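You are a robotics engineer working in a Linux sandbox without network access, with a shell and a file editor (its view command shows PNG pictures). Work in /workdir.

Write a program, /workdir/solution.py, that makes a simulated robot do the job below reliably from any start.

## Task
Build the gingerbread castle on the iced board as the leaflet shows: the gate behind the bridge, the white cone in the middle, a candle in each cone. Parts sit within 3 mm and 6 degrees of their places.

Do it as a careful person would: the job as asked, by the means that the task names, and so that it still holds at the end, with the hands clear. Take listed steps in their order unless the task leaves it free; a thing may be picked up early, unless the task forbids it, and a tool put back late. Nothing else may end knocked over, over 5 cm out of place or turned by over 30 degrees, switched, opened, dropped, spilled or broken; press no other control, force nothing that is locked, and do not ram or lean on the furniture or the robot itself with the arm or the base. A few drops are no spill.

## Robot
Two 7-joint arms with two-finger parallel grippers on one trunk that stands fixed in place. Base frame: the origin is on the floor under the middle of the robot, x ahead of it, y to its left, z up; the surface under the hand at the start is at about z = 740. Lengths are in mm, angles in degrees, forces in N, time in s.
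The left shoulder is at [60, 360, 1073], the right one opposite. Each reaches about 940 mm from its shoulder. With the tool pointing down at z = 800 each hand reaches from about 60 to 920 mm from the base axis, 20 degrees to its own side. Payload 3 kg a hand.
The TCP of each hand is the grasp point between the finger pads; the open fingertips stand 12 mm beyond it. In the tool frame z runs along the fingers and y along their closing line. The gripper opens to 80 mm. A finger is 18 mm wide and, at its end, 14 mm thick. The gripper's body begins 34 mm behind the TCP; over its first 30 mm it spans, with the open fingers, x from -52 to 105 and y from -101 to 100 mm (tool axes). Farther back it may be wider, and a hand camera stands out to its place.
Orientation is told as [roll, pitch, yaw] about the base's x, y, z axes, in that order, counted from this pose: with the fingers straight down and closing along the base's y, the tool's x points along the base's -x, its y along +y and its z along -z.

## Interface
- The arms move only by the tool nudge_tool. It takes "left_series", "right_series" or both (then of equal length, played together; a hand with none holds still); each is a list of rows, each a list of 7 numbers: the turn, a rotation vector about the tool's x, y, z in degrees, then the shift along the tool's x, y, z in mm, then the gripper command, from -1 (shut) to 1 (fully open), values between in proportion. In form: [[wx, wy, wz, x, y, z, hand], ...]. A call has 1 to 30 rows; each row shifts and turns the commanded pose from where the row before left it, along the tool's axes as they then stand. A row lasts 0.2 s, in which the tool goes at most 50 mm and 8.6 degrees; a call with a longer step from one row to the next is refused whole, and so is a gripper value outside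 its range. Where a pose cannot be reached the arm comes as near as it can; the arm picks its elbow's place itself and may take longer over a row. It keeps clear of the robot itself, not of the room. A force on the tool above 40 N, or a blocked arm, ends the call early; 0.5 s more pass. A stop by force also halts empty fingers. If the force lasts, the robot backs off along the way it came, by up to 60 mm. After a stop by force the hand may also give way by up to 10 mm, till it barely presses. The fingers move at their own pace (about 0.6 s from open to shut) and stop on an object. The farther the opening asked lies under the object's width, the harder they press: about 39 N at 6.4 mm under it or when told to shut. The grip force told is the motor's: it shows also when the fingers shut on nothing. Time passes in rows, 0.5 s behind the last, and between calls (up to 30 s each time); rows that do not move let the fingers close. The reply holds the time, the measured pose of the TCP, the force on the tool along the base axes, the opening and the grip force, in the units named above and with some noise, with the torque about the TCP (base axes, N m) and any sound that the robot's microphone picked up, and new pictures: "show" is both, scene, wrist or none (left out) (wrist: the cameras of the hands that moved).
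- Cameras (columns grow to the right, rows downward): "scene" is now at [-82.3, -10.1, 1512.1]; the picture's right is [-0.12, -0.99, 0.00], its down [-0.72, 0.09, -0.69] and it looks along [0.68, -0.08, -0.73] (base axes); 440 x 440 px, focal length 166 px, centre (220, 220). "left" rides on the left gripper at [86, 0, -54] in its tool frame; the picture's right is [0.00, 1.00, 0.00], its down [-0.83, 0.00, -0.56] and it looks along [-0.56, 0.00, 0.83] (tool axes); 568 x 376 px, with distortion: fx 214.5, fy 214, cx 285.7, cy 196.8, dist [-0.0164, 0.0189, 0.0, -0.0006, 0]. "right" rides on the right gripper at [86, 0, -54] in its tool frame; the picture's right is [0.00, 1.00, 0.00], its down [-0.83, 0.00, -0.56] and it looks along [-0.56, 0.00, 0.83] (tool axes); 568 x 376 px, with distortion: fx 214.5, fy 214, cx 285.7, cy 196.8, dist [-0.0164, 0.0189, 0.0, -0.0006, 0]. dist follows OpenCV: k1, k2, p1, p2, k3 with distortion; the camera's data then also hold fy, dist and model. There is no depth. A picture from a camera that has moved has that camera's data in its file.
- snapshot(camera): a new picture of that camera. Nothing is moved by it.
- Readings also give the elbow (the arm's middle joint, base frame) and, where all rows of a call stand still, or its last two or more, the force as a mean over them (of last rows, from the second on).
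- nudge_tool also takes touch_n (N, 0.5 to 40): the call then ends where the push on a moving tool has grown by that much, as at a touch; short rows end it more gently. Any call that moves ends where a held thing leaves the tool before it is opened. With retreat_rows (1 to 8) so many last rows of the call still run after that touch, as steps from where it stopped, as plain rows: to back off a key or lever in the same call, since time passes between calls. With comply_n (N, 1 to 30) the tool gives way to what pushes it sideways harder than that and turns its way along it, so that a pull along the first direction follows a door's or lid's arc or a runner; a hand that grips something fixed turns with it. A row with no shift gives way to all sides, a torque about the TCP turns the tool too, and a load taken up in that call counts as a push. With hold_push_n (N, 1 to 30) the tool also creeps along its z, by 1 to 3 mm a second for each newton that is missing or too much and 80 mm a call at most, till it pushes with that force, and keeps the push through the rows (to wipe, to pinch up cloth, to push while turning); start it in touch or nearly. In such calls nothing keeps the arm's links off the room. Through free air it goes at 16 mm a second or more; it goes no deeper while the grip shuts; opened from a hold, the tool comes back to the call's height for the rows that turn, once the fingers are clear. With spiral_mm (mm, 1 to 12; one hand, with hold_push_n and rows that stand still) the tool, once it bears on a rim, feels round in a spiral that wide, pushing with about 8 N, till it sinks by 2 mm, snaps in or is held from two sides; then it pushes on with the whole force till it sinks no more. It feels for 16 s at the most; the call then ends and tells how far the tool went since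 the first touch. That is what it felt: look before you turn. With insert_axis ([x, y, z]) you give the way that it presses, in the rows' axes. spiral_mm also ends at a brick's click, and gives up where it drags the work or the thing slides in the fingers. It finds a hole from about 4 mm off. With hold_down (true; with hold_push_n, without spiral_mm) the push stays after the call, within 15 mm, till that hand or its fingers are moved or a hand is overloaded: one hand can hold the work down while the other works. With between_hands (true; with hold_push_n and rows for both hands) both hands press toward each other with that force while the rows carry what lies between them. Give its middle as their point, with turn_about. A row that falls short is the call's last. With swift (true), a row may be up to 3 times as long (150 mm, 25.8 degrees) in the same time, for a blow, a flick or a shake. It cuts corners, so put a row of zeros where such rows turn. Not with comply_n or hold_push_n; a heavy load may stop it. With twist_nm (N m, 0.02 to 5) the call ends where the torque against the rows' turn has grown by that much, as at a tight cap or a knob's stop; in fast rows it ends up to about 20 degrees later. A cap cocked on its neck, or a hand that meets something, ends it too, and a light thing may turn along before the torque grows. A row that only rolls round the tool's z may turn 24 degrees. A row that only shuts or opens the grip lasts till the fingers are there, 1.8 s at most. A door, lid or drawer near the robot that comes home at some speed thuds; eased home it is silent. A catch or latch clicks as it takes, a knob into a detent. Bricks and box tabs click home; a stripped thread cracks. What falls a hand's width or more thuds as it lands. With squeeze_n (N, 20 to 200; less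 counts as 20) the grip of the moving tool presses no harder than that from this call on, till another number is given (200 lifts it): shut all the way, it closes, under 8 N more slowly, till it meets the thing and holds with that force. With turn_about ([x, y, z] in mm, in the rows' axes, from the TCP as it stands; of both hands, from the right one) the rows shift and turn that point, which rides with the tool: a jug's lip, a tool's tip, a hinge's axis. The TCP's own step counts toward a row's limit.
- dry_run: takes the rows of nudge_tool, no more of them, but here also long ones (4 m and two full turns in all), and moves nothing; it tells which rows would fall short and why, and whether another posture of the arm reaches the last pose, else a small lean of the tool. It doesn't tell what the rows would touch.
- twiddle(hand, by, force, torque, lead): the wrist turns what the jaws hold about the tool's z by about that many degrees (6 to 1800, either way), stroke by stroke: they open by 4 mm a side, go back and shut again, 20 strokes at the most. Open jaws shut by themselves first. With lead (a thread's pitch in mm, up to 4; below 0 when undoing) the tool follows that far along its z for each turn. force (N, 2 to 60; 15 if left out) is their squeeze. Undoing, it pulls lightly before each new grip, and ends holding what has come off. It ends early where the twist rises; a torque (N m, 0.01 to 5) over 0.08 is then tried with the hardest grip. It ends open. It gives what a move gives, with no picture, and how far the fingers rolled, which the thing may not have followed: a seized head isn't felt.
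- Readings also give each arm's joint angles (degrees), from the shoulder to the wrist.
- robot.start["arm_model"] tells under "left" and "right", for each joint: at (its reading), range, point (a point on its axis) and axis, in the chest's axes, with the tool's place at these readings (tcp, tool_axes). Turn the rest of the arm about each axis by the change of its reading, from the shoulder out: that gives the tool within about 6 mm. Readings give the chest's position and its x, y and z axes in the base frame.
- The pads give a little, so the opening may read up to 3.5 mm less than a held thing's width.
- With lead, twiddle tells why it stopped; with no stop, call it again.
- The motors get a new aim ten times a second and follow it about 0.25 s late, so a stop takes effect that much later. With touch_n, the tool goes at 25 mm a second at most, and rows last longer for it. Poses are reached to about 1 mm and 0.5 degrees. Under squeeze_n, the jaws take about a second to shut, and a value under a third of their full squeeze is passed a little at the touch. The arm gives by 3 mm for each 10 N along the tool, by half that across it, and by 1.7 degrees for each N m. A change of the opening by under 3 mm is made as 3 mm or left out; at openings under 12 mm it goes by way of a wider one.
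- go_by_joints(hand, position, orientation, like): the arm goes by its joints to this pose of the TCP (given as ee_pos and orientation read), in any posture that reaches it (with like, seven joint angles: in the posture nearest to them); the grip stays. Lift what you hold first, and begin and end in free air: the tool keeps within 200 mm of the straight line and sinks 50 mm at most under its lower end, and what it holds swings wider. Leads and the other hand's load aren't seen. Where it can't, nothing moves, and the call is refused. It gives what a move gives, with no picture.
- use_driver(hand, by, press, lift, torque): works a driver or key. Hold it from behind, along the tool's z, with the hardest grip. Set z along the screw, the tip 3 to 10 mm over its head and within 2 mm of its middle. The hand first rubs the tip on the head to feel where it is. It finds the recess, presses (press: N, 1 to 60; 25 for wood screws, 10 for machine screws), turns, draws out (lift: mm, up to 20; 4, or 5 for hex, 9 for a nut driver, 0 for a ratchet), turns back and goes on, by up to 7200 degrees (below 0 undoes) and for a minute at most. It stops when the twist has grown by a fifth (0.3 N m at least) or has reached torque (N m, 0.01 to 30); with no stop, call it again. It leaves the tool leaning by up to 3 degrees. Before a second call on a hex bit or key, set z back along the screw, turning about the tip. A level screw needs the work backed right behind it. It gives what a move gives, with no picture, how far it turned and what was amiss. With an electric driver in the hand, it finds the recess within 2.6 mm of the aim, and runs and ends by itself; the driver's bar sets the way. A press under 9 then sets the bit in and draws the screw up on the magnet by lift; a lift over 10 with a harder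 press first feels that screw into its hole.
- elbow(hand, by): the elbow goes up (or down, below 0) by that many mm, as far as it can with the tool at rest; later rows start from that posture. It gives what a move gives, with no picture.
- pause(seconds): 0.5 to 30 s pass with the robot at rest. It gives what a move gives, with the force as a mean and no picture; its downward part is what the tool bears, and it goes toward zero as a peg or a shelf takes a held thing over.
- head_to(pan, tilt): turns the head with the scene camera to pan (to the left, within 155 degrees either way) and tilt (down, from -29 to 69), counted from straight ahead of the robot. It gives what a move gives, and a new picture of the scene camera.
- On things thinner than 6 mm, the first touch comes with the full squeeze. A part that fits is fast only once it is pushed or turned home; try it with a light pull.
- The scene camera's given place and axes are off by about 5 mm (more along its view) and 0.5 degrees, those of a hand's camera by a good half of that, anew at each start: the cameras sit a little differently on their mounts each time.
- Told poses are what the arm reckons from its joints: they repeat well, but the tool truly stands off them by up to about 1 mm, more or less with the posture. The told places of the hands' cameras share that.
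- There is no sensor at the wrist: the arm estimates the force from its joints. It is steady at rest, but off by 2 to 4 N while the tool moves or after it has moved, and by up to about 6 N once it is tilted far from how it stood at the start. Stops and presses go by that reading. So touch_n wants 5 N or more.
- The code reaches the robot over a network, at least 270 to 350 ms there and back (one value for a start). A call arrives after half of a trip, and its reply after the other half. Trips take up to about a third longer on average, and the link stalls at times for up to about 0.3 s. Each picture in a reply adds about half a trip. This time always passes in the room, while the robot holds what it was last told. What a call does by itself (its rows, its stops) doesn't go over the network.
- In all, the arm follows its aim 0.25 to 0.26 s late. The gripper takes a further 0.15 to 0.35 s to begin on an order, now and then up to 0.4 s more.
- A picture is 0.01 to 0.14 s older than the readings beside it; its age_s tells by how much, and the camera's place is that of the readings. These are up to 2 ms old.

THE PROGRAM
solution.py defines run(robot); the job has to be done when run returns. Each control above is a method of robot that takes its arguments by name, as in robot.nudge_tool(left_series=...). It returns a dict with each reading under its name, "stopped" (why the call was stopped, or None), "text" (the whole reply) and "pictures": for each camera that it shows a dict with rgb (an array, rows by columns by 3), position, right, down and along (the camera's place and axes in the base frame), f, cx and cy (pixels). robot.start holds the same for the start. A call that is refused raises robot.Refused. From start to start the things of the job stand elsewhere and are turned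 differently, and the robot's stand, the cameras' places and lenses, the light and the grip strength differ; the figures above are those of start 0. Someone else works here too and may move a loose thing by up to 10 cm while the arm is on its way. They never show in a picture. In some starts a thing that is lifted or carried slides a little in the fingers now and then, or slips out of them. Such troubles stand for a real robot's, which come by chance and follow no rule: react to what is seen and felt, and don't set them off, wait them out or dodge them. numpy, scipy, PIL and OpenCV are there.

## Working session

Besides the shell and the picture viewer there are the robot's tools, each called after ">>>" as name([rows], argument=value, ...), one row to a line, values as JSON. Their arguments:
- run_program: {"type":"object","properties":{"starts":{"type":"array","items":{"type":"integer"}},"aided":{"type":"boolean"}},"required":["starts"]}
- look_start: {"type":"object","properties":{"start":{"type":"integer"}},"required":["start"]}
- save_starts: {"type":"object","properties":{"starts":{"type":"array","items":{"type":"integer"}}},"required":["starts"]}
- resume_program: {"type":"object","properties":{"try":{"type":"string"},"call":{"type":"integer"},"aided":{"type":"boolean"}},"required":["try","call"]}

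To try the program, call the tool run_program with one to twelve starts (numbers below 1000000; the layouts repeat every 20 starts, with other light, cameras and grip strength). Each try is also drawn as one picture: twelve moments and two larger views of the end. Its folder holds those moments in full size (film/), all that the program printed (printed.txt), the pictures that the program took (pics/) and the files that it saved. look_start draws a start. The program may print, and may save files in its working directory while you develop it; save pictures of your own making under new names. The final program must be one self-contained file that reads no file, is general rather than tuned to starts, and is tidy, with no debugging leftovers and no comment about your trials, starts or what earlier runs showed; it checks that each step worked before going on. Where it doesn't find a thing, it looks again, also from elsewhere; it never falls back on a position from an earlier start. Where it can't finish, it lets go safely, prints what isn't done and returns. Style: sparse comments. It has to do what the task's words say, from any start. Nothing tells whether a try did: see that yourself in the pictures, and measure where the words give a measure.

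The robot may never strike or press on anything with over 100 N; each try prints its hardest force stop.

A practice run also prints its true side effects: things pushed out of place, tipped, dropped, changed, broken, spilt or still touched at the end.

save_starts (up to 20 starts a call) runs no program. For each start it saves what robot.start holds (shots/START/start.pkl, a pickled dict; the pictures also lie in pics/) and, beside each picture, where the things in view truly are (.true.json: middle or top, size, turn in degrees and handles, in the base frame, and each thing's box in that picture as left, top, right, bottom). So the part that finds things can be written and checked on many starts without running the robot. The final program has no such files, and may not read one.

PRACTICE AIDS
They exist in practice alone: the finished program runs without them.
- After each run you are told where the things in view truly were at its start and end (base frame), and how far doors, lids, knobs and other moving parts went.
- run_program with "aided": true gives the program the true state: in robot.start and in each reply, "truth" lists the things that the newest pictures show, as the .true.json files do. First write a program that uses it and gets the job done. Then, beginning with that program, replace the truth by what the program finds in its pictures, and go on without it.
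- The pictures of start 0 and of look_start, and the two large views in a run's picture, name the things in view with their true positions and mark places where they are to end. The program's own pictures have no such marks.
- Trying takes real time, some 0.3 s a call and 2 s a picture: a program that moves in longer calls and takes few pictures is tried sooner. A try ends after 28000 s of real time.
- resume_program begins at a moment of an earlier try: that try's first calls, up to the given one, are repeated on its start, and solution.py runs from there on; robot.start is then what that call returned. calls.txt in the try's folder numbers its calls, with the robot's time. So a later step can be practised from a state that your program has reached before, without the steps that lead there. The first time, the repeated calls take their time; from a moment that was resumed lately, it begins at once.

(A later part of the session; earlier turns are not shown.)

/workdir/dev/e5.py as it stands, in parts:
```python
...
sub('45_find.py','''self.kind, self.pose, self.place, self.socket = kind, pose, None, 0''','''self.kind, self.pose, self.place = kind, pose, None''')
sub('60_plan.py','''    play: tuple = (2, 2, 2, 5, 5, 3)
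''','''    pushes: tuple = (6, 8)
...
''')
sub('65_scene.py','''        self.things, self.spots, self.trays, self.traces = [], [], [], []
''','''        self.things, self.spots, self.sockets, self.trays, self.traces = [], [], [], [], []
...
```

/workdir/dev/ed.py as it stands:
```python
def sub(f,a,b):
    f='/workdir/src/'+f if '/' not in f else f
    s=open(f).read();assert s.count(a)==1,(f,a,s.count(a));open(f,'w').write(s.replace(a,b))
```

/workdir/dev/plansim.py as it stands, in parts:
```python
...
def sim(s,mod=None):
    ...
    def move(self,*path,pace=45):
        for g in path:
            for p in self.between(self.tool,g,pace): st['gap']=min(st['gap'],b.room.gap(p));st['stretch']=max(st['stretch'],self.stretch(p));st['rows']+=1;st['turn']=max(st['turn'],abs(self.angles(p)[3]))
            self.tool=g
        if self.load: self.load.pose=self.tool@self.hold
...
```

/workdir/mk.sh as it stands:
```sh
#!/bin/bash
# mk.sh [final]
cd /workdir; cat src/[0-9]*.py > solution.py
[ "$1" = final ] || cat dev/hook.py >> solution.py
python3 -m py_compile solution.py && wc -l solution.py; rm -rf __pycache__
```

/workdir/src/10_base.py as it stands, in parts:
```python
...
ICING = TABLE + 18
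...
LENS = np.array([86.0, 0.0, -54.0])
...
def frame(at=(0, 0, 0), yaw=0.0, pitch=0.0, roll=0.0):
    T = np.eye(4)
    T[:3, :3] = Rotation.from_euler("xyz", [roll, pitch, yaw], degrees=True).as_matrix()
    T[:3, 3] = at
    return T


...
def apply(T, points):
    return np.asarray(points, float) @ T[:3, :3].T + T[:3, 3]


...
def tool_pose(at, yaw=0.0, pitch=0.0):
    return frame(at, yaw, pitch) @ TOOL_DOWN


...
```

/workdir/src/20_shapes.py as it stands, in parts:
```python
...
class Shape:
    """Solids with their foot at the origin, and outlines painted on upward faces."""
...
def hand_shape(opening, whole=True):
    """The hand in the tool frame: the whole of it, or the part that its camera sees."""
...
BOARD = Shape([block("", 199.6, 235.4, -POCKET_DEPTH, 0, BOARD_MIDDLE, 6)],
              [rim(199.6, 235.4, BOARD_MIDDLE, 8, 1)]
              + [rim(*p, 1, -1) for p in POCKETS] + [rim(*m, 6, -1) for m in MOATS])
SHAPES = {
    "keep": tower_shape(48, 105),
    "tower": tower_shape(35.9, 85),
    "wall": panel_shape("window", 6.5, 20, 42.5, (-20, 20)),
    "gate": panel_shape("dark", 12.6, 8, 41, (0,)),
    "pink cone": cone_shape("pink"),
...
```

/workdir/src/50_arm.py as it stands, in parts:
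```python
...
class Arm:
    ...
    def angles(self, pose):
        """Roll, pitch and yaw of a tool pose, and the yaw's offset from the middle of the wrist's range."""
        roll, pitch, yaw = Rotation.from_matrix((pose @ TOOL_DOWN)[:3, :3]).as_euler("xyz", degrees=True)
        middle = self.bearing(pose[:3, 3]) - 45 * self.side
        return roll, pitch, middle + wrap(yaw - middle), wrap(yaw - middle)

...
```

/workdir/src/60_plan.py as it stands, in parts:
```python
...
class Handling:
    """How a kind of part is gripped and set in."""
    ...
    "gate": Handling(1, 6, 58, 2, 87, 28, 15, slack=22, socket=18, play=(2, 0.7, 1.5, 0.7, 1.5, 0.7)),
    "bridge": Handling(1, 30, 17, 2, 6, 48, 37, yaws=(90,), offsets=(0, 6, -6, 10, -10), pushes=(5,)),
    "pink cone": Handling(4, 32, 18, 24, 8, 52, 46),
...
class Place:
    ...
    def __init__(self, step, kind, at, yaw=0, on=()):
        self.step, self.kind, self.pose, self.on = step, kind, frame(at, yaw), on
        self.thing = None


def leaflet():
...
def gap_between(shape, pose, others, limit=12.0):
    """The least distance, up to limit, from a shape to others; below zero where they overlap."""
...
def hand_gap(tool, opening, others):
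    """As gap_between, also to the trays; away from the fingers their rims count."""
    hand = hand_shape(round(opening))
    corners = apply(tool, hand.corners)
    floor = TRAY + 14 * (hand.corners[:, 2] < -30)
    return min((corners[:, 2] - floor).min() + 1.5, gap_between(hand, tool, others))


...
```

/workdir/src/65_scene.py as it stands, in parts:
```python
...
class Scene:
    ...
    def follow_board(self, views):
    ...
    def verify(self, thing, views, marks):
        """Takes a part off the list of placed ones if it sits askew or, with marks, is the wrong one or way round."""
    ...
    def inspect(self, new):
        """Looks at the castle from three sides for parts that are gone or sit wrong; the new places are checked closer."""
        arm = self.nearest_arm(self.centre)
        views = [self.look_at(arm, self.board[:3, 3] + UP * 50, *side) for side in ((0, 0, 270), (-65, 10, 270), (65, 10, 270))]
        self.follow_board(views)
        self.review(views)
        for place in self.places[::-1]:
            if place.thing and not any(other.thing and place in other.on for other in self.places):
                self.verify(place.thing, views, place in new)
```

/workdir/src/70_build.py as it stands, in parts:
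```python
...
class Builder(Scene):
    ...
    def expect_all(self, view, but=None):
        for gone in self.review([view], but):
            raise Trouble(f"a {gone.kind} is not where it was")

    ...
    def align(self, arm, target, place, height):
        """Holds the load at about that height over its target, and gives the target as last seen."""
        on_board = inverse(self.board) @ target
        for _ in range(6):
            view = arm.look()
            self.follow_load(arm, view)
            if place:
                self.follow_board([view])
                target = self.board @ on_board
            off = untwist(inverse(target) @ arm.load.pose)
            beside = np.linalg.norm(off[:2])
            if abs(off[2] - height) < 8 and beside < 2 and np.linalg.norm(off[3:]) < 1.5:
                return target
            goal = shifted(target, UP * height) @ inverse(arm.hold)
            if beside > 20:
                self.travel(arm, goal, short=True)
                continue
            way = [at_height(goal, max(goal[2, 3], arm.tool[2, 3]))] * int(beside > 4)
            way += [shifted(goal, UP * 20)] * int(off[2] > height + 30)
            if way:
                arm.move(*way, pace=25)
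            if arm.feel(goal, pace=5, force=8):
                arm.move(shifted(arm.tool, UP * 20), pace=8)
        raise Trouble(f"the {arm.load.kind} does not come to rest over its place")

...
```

```bash
cd /workdir && cat > dev/t.py <<'EOF'
exec(open('/workdir/dev/data.py').read())
B=frame((0,0,ICING));pl=leaflet()
oth=[(SHAPES[p.kind],B@p.pose) for p in pl if p.step<4]+[(BOARD,B)]
names=[p.kind for p in pl if p.step<4]+['board']
T=B@[p for p in pl if p.kind=='bridge'][0].pose
hs=hand_shape(37)
for h in (17,19):
 for off in (0,6,10,-6,-10):
  for pitch in (0,10,20,25,30,36,42,52,-10,-20,-25,-30,-36,-42,-52):
   for turn in (0,):
    for yaw in (90,270):
     tool=T@tool_pose((0,0,h),yaw)@frame((off,0,0),pitch=pitch)
     g=[gap_between(hs,tool,[o]) for o in oth]
     k=int(np.argmin(g))
     if g[k]>-1:
      sol=[gap_between(Shape([s]),tool,oth) for s in hs.solids]
      print(h,off,pitch,yaw,'gap %.1f'%hand_gap(tool,37,oth),names[k],k,np.array(sol).round(0),'tcp',(tool[:3,3]-T[:3,3]).round(0),'lens',(apply(tool,LENS)-B[:3,3]).round(0))
EOF
python3 dev/t.py
```

```text
19 0 25 270 gap 0.6 board 9 [ 7. 12. 12.  1. 12.  1.  9. 10.  1.  9. 10.] tcp [ 0.  0. 19.] lens [  0. -36.  98.]
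19 0 30 270 gap 0.3 board 9 [10. 12. 12. 10. 12.  0.  9. 11.  0.  9. 11.] tcp [ 0.  0. 19.] lens [  0. -44. 103.]
19 0 36 270 gap 0.0 board 9 [12. 12. 12. 12. 12.  0. 11. 12.  0. 11. 12.] tcp [ 0.  0. 19.] lens [  0. -53. 107.]
19 0 42 270 gap -0.1 board 9 [12. 12. 12. 12. 12. -0. 10. 12. -0. 10. 12.] tcp [ 0.  0. 19.] lens [  0. -63. 111.]
19 0 52 270 gap -0.8 board 9 [12. 12. 10. 12. 12.  0.  8. 12.  0.  8. 12.] tcp [ 0.  0. 19.] lens [  0. -81. 114.]
19 0 -20 90 gap 1.0 board 9 [ 5. 12.  2. 12. 12.  1.  7.  8.  1.  7.  8.] tcp [ 0.  0. 19.] lens [  -0. -190.   34.]
19 0 -25 90 gap 0.6 board 9 [ 7. 12.  5. 12. 12.  1.  9. 10.  1.  9. 10.] tcp [ 0.  0. 19.] lens [  -0. -192.   26.]
19 0 -30 90 gap 0.3 board 9 [10. 12.  8. 12. 12.  0.  9. 11.  0.  9. 11.] tcp [ 0.  0. 19.] lens [  -0. -192.   17.]
19 0 -36 90 gap -1.9 board 9 [12. 12. 12. 12. 12.  0. 11. 12.  0. 11. 12.] tcp [ 0.  0. 19.] lens [  -0. -192.    6.]
19 0 -42 90 gap -12.7 board 9 [12. 12. 12. 12. 12. -0. 10. 12. -0. 10. 12.] tcp [ 0.  0. 19.] lens [  -0. -191.   -4.]
19 0 -52 90 gap -33.1 board 9 [12. 12. 12. 12. 12.  0.  8. 12.  0.  8. 12.] tcp [ 0.  0. 19.] lens [  -0. -186.  -22.]
19 6 30 270 gap 0.3 board 9 [ 5. 12. 12.  5. 12.  0.  6.  7.  0.  6.  7.] tcp [ 0.  6. 19.] lens [  0. -38. 103.]
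19 6 36 270 gap 0.0 board 9 [ 8. 12. 12. 12. 12.  0.  7.  8.  0.  7.  8.] tcp [ 0.  6. 19.] lens [  0. -47. 107.]
19 6 42 270 gap -0.1 board 9 [11. 12. 12. 12. 12. -0.  8. 10. -0.  8. 10.] tcp [ 0.  6. 19.] lens [  0. -57. 111.]
19 6 52 270 gap -0.8 board 9 [12. 12.  7. 12. 12.  0.  8. 12.  0.  8. 12.] tcp [ 0.  6. 19.] lens [  0. -75. 114.]
19 6 -20 90 gap 1.0 board 9 [10. 12.  4. 12. 12.  1. 12. 12.  1. 12. 12.] tcp [-0. -6. 19.] lens [  -0. -196.   34.]
19 6 -25 90 gap 0.6 board 9 [12. 12.  7. 12. 12.  1. 12. 12.  1. 12. 12.] tcp [-0. -6. 19.] lens [  -0. -198.   26.]
19 6 -30 90 gap 0.3 board 9 [12. 12. 10. 12. 12.  0. 12. 12.  0. 12. 12.] tcp [-0. -6. 19.] lens [  -0. -198.   17.]
19 6 -36 90 gap -1.9 board 9 [12. 12. 12. 12. 12.  0. 11. 12.  0. 11. 12.] tcp [-0. -6. 19.] lens [  -0. -198.    6.]
19 6 -42 90 gap -12.7 board 9 [12. 12. 12. 12. 12. -0. 10. 12. -0. 10. 12.] tcp [-0. -6. 19.] lens [  -0. -197.   -4.]
19 6 -52 90 gap -33.1 board 9 [12. 12. 12. 12. 12.  0.  9. 12.  0.  9. 12.] tcp [-0. -6. 19.] lens [  -0. -192.  -22.]
19 10 30 270 gap 0.3 board 9 [ 2. 12. 12.  3. 12.  0.  3.  3.  0.  3.  3.] tcp [ 0. 10. 19.] lens [  0. -34. 103.]
19 10 36 270 gap 0.0 board 9 [ 5. 12. 12. 12. 12.  0.  5.  6.  0.  5.  6.] tcp [ 0. 10. 19.] lens [  0. -43. 107.]
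19 10 42 270 gap -0.1 board 9 [ 8. 12. 10. 12. 12. -0.  6.  7. -0.  6.  7.] tcp [ 0. 10. 19.] lens [  0. -53. 111.]
19 10 52 270 gap -0.8 board 9 [12. 12.  4. 12. 12.  0.  8. 10.  0.  8. 10.] tcp [ 0. 10. 19.] lens [  0. -71. 114.]
19 10 -20 90 gap 1.0 board 9 [12. 12.  5. 12. 12.  1. 12. 12.  1. 12. 12.] tcp [ -0. -10.  19.] lens [  -0. -200.   34.]
19 10 -25 90 gap 0.5 board 9 [12. 12.  9. 12. 12.  0. 12. 12.  0. 12. 12.] tcp [ -0. -10.  19.] lens [  -0. -202.   26.]
19 10 -30 90 gap 0.3 board 9 [12. 12. 12. 12. 12.  0. 12. 12.  0. 12. 12.] tcp [ -0. -10.  19.] lens [  -0. -202.   17.]
19 10 -36 90 gap -1.9 board 9 [12. 12. 12. 12. 12.  0. 11. 12.  0. 11. 12.] tcp [ -0. -10.  19.] lens [  -0. -202.    6.]
19 10 -42 90 gap -12.7 board 9 [12. 12. 12. 12. 12. -0. 10. 12. -0. 10. 12.] tcp [ -0. -10.  19.] lens [  -0. -201.   -4.]
19 10 -52 90 gap -33.1 board 9 [12. 12. 12. 12. 12.  0.  8. 12.  0.  8. 12.] tcp [ -0. -10.  19.] lens [  -0. -196.  -22.]
19 -6 25 270 gap 0.6 board 9 [12. 12. 12.  7. 12.  1. 12. 12.  1. 12. 12.] tcp [-0. -6. 19.] lens [  0. -42.  98.]
19 -6 30 270 gap 0.3 board 9 [12. 12. 12. 12. 12.  0. 12. 12.  0. 12. 12.] tcp [-0. -6. 19.] lens [  0. -50. 103.]
19 -6 36 270 gap 0.0 board 9 [12. 12. 12. 12. 12.  0. 11. 12.  0. 11. 12.] tcp [-0. -6. 19.] lens [  0. -59. 107.]
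19 -6 42 270 gap -0.1 board 9 [12. 12. 12. 12. 12. -0. 10. 12. -0. 10. 12.] tcp [-0. -6. 19.] lens [  0. -69. 111.]
19 -6 52 270 gap -0.8 board 9 [12. 12. 12. 12. 12.  0.  9. 12.  0.  9. 12.] tcp [-0. -6. 19.] lens [  0. -87. 114.]
19 -6 -20 90 gap -0.5 tower 1 [-0. 12.  0. 12. 12.  1.  3.  3.  1.  3.  3.] tcp [ 0.  6. 19.] lens [  -0. -184.   34.]
19 -6 -25 90 gap 0.6 board 9 [ 2. 12.  4. 12. 12.  1.  4.  5.  1.  4.  5.] tcp [ 0.  6. 19.] lens [  -0. -186.   26.]
19 -6 -30 90 gap 0.3 board 9 [ 5. 12.  7. 12. 12.  0.  6.  7.  0.  6.  7.] tcp [ 0.  6. 19.] lens [  -0. -186.   17.]
19 -6 -36 90 gap -1.9 board 9 [ 8. 12.  9. 12. 12.  0.  7.  8.  0.  7.  8.] tcp [ 0.  6. 19.] lens [  -0. -186.    6.]
19 -6 -42 90 gap -12.7 board 9 [11. 12. 12. 12. 12. -0.  8. 10. -0.  8. 10.] tcp [ 0.  6. 19.] lens [  -0. -185.   -4.]
19 -6 -52 90 gap -33.1 board 9 [12. 12. 12. 12. 12.  0.  8. 12.  0.  8. 12.] tcp [ 0.  6. 19.] lens [  -0. -180.  -22.]
19 -10 20 270 gap 1.0 board 9 [12. 12. 12.  1. 12.  1. 12. 12.  1. 12. 12.] tcp [ -0. -10.  19.] lens [  0. -39.  93.]
19 -10 25 270 gap 0.5 board 9 [12. 12. 12. 11. 12.  0. 12. 12.  0. 12. 12.] tcp [ -0. -10.  19.] lens [  0. -46.  98.]
19 -10 30 270 gap 0.3 board 9 [12. 12. 12. 12. 12.  0. 12. 12.  0. 12. 12.] tcp [ -0. -10.  19.] lens [  0. -54. 103.]
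19 -10 36 270 gap 0.0 board 9 [12. 12. 12. 12. 12.  0. 11. 12.  0. 11. 12.] tcp [ -0. -10.  19.] lens [  0. -63. 107.]
19 -10 42 270 gap -0.1 board 9 [12. 12. 12. 12. 12. -0. 10. 12. -0. 10. 12.] tcp [ -0. -10.  19.] lens [  0. -73. 111.]
19 -10 52 270 gap -0.8 board 9 [12. 12. 12. 12. 12.  0.  8. 12.  0.  8. 12.] tcp [ -0. -10.  19.] lens [  0. -91. 114.]
19 -10 -25 90 gap -1.0 tower 1 [-1. 12.  2. 12. 12.  1.  2.  1.  1.  2.  1.] tcp [ 0. 10. 19.] lens [  -0. -182.   26.]
19 -10 -30 90 gap 0.3 board 9 [ 2. 12.  5. 12. 12.  0.  3.  3.  0.  3.  3.] tcp [ 0. 10. 19.] lens [  -0. -182.   17.]
19 -10 -36 90 gap -1.9 board 9 [ 5. 12.  9. 12. 12.  0.  5.  6.  0.  5.  6.] tcp [ 0. 10. 19.] lens [  -0. -182.    6.]
19 -10 -42 90 gap -12.7 board 9 [ 8. 12. 11. 12. 12. -0.  6.  7. -0.  6.  7.] tcp [ 0. 10. 19.] lens [  -0. -181.   -4.]
19 -10 -52 90 gap -33.1 board 9 [12. 12. 12. 12. 12.  0.  8. 10.  0.  8. 10.] tcp [ 0. 10. 19.] lens [  -0. -176.  -22.]
```

```bash
cd /workdir && python3 - <<'EOF'
exec(open('/workdir/dev/ed.py').read())
sub('60_plan.py','''Handling(1, 30, 17, 2, 6, 48, 37, yaws=(90,), offsets=(0, 6, -6, 10, -10), pushes=(5,)),''','''Handling(1, 30, 18, 2, 6, 48, 37, yaws=(90,), offsets=(0, 6, -6, 10, -10), slack=4, pushes=(5,)),''')
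sub('70_build.py','''        if place:
            self.follow_board([view])
        self.expect_all(view)''','''        if place:
            self.follow_board([view])
            place.close_up = view
        self.expect_all(view)''')
sub('60_plan.py','''        self.thing = None
''','''        self.thing = self.close_up = None
''')
sub('65_scene.py','''                self.verify(place.thing, views, place in new)''','''                close = [place.close_up] if place in new and place.kind == "bridge" and place.close_up else []
                self.verify(place.thing, views + close, place in new)''')
sub('/workdir/dev/plansim.py','''st['gap']=min(st['gap'],b.room.gap(p));''','''st['gap']=min(st['gap'],b.room.gap(p));(b.room.gap(p)<8 and print('tight',self.name,p[:3,3],np.array(self.angles(p)),b.room.gap(p),st['rows']));''')
EOF
(for g in "0 8 3 16" "14 17 15"; do OMP_NUM_THREADS=1 python3 dev/plansim.py $g & done; wait) 2>&1
```

```text
14 *kL kR tR tR11/10 *tL tR tL4/10 wR8 wR7 wR7 gR7 bR17/20 pR pR pR pL4/10 wR cR cR cR cR cR {'gap': 31, 'stretch': 695, 'rows': 1247, 'turn': 149} 8s
17 kL8/10 tR20/20 tL17/20 tL9/10 tL wR14/10 wR7 wR10 gR7 bL18/20 pR4/10 pR5/10 pL7/10 pL wL7/10 cR3 cR4/10 cR cR cR {'gap': 21, 'stretch': 698, 'rows': 1183, 'turn': 150} 6s
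15 kL tR5/10 tL20/20 tL tL wR7 wR7 wR7 gR7 bL17/20 pR pR pL pL wL cR cR cR cR cR {'gap': 31, 'stretch': 688, 'rows': 1177, 'turn': 150} 7s
0 kL tR4 tL tL tL wR7 wR7 wR7 gR7 bL18/20 pR pR pL pL wL cR cR cR cR cR {'gap': 31, 'stretch': 689, 'rows': 1133, 'turn': 150} 8s
tight left [ 510.41  424.74 1019.56] [ 0.19  0.   -0.09 36.73] -2.6580382368240407 0
tight left [ 477.92  414.61 1025.19] [ 0.15  0.   -0.08 37.48] 7.463720187913282 1
8 kL tL tL tL tL wR7 wR7 wR7 gR7 bL17/20 pL pL pL pL wL cL cL cL cR cR {'gap': -2, 'stretch': 682, 'rows': 1073, 'turn': 151} 11s
3 kL tR tL tL tL wR7 wR7 gR7 wR7 bL17/20 pR pR pL pL wL cR cR cR cR cR {'gap': 18, 'stretch': 662, 'rows': 1135, 'turn': 150} 7s
16 kL tL tL tL tL wL7 wR8 wR7 gR7 bL18/20 pL pL pL pL wL cL cL cL cR cR {'gap': 53, 'stretch': 675, 'rows': 1084, 'turn': 145} 7s
```

```bash
cd /workdir && ./mk.sh
```

```text
1651 solution.py
```

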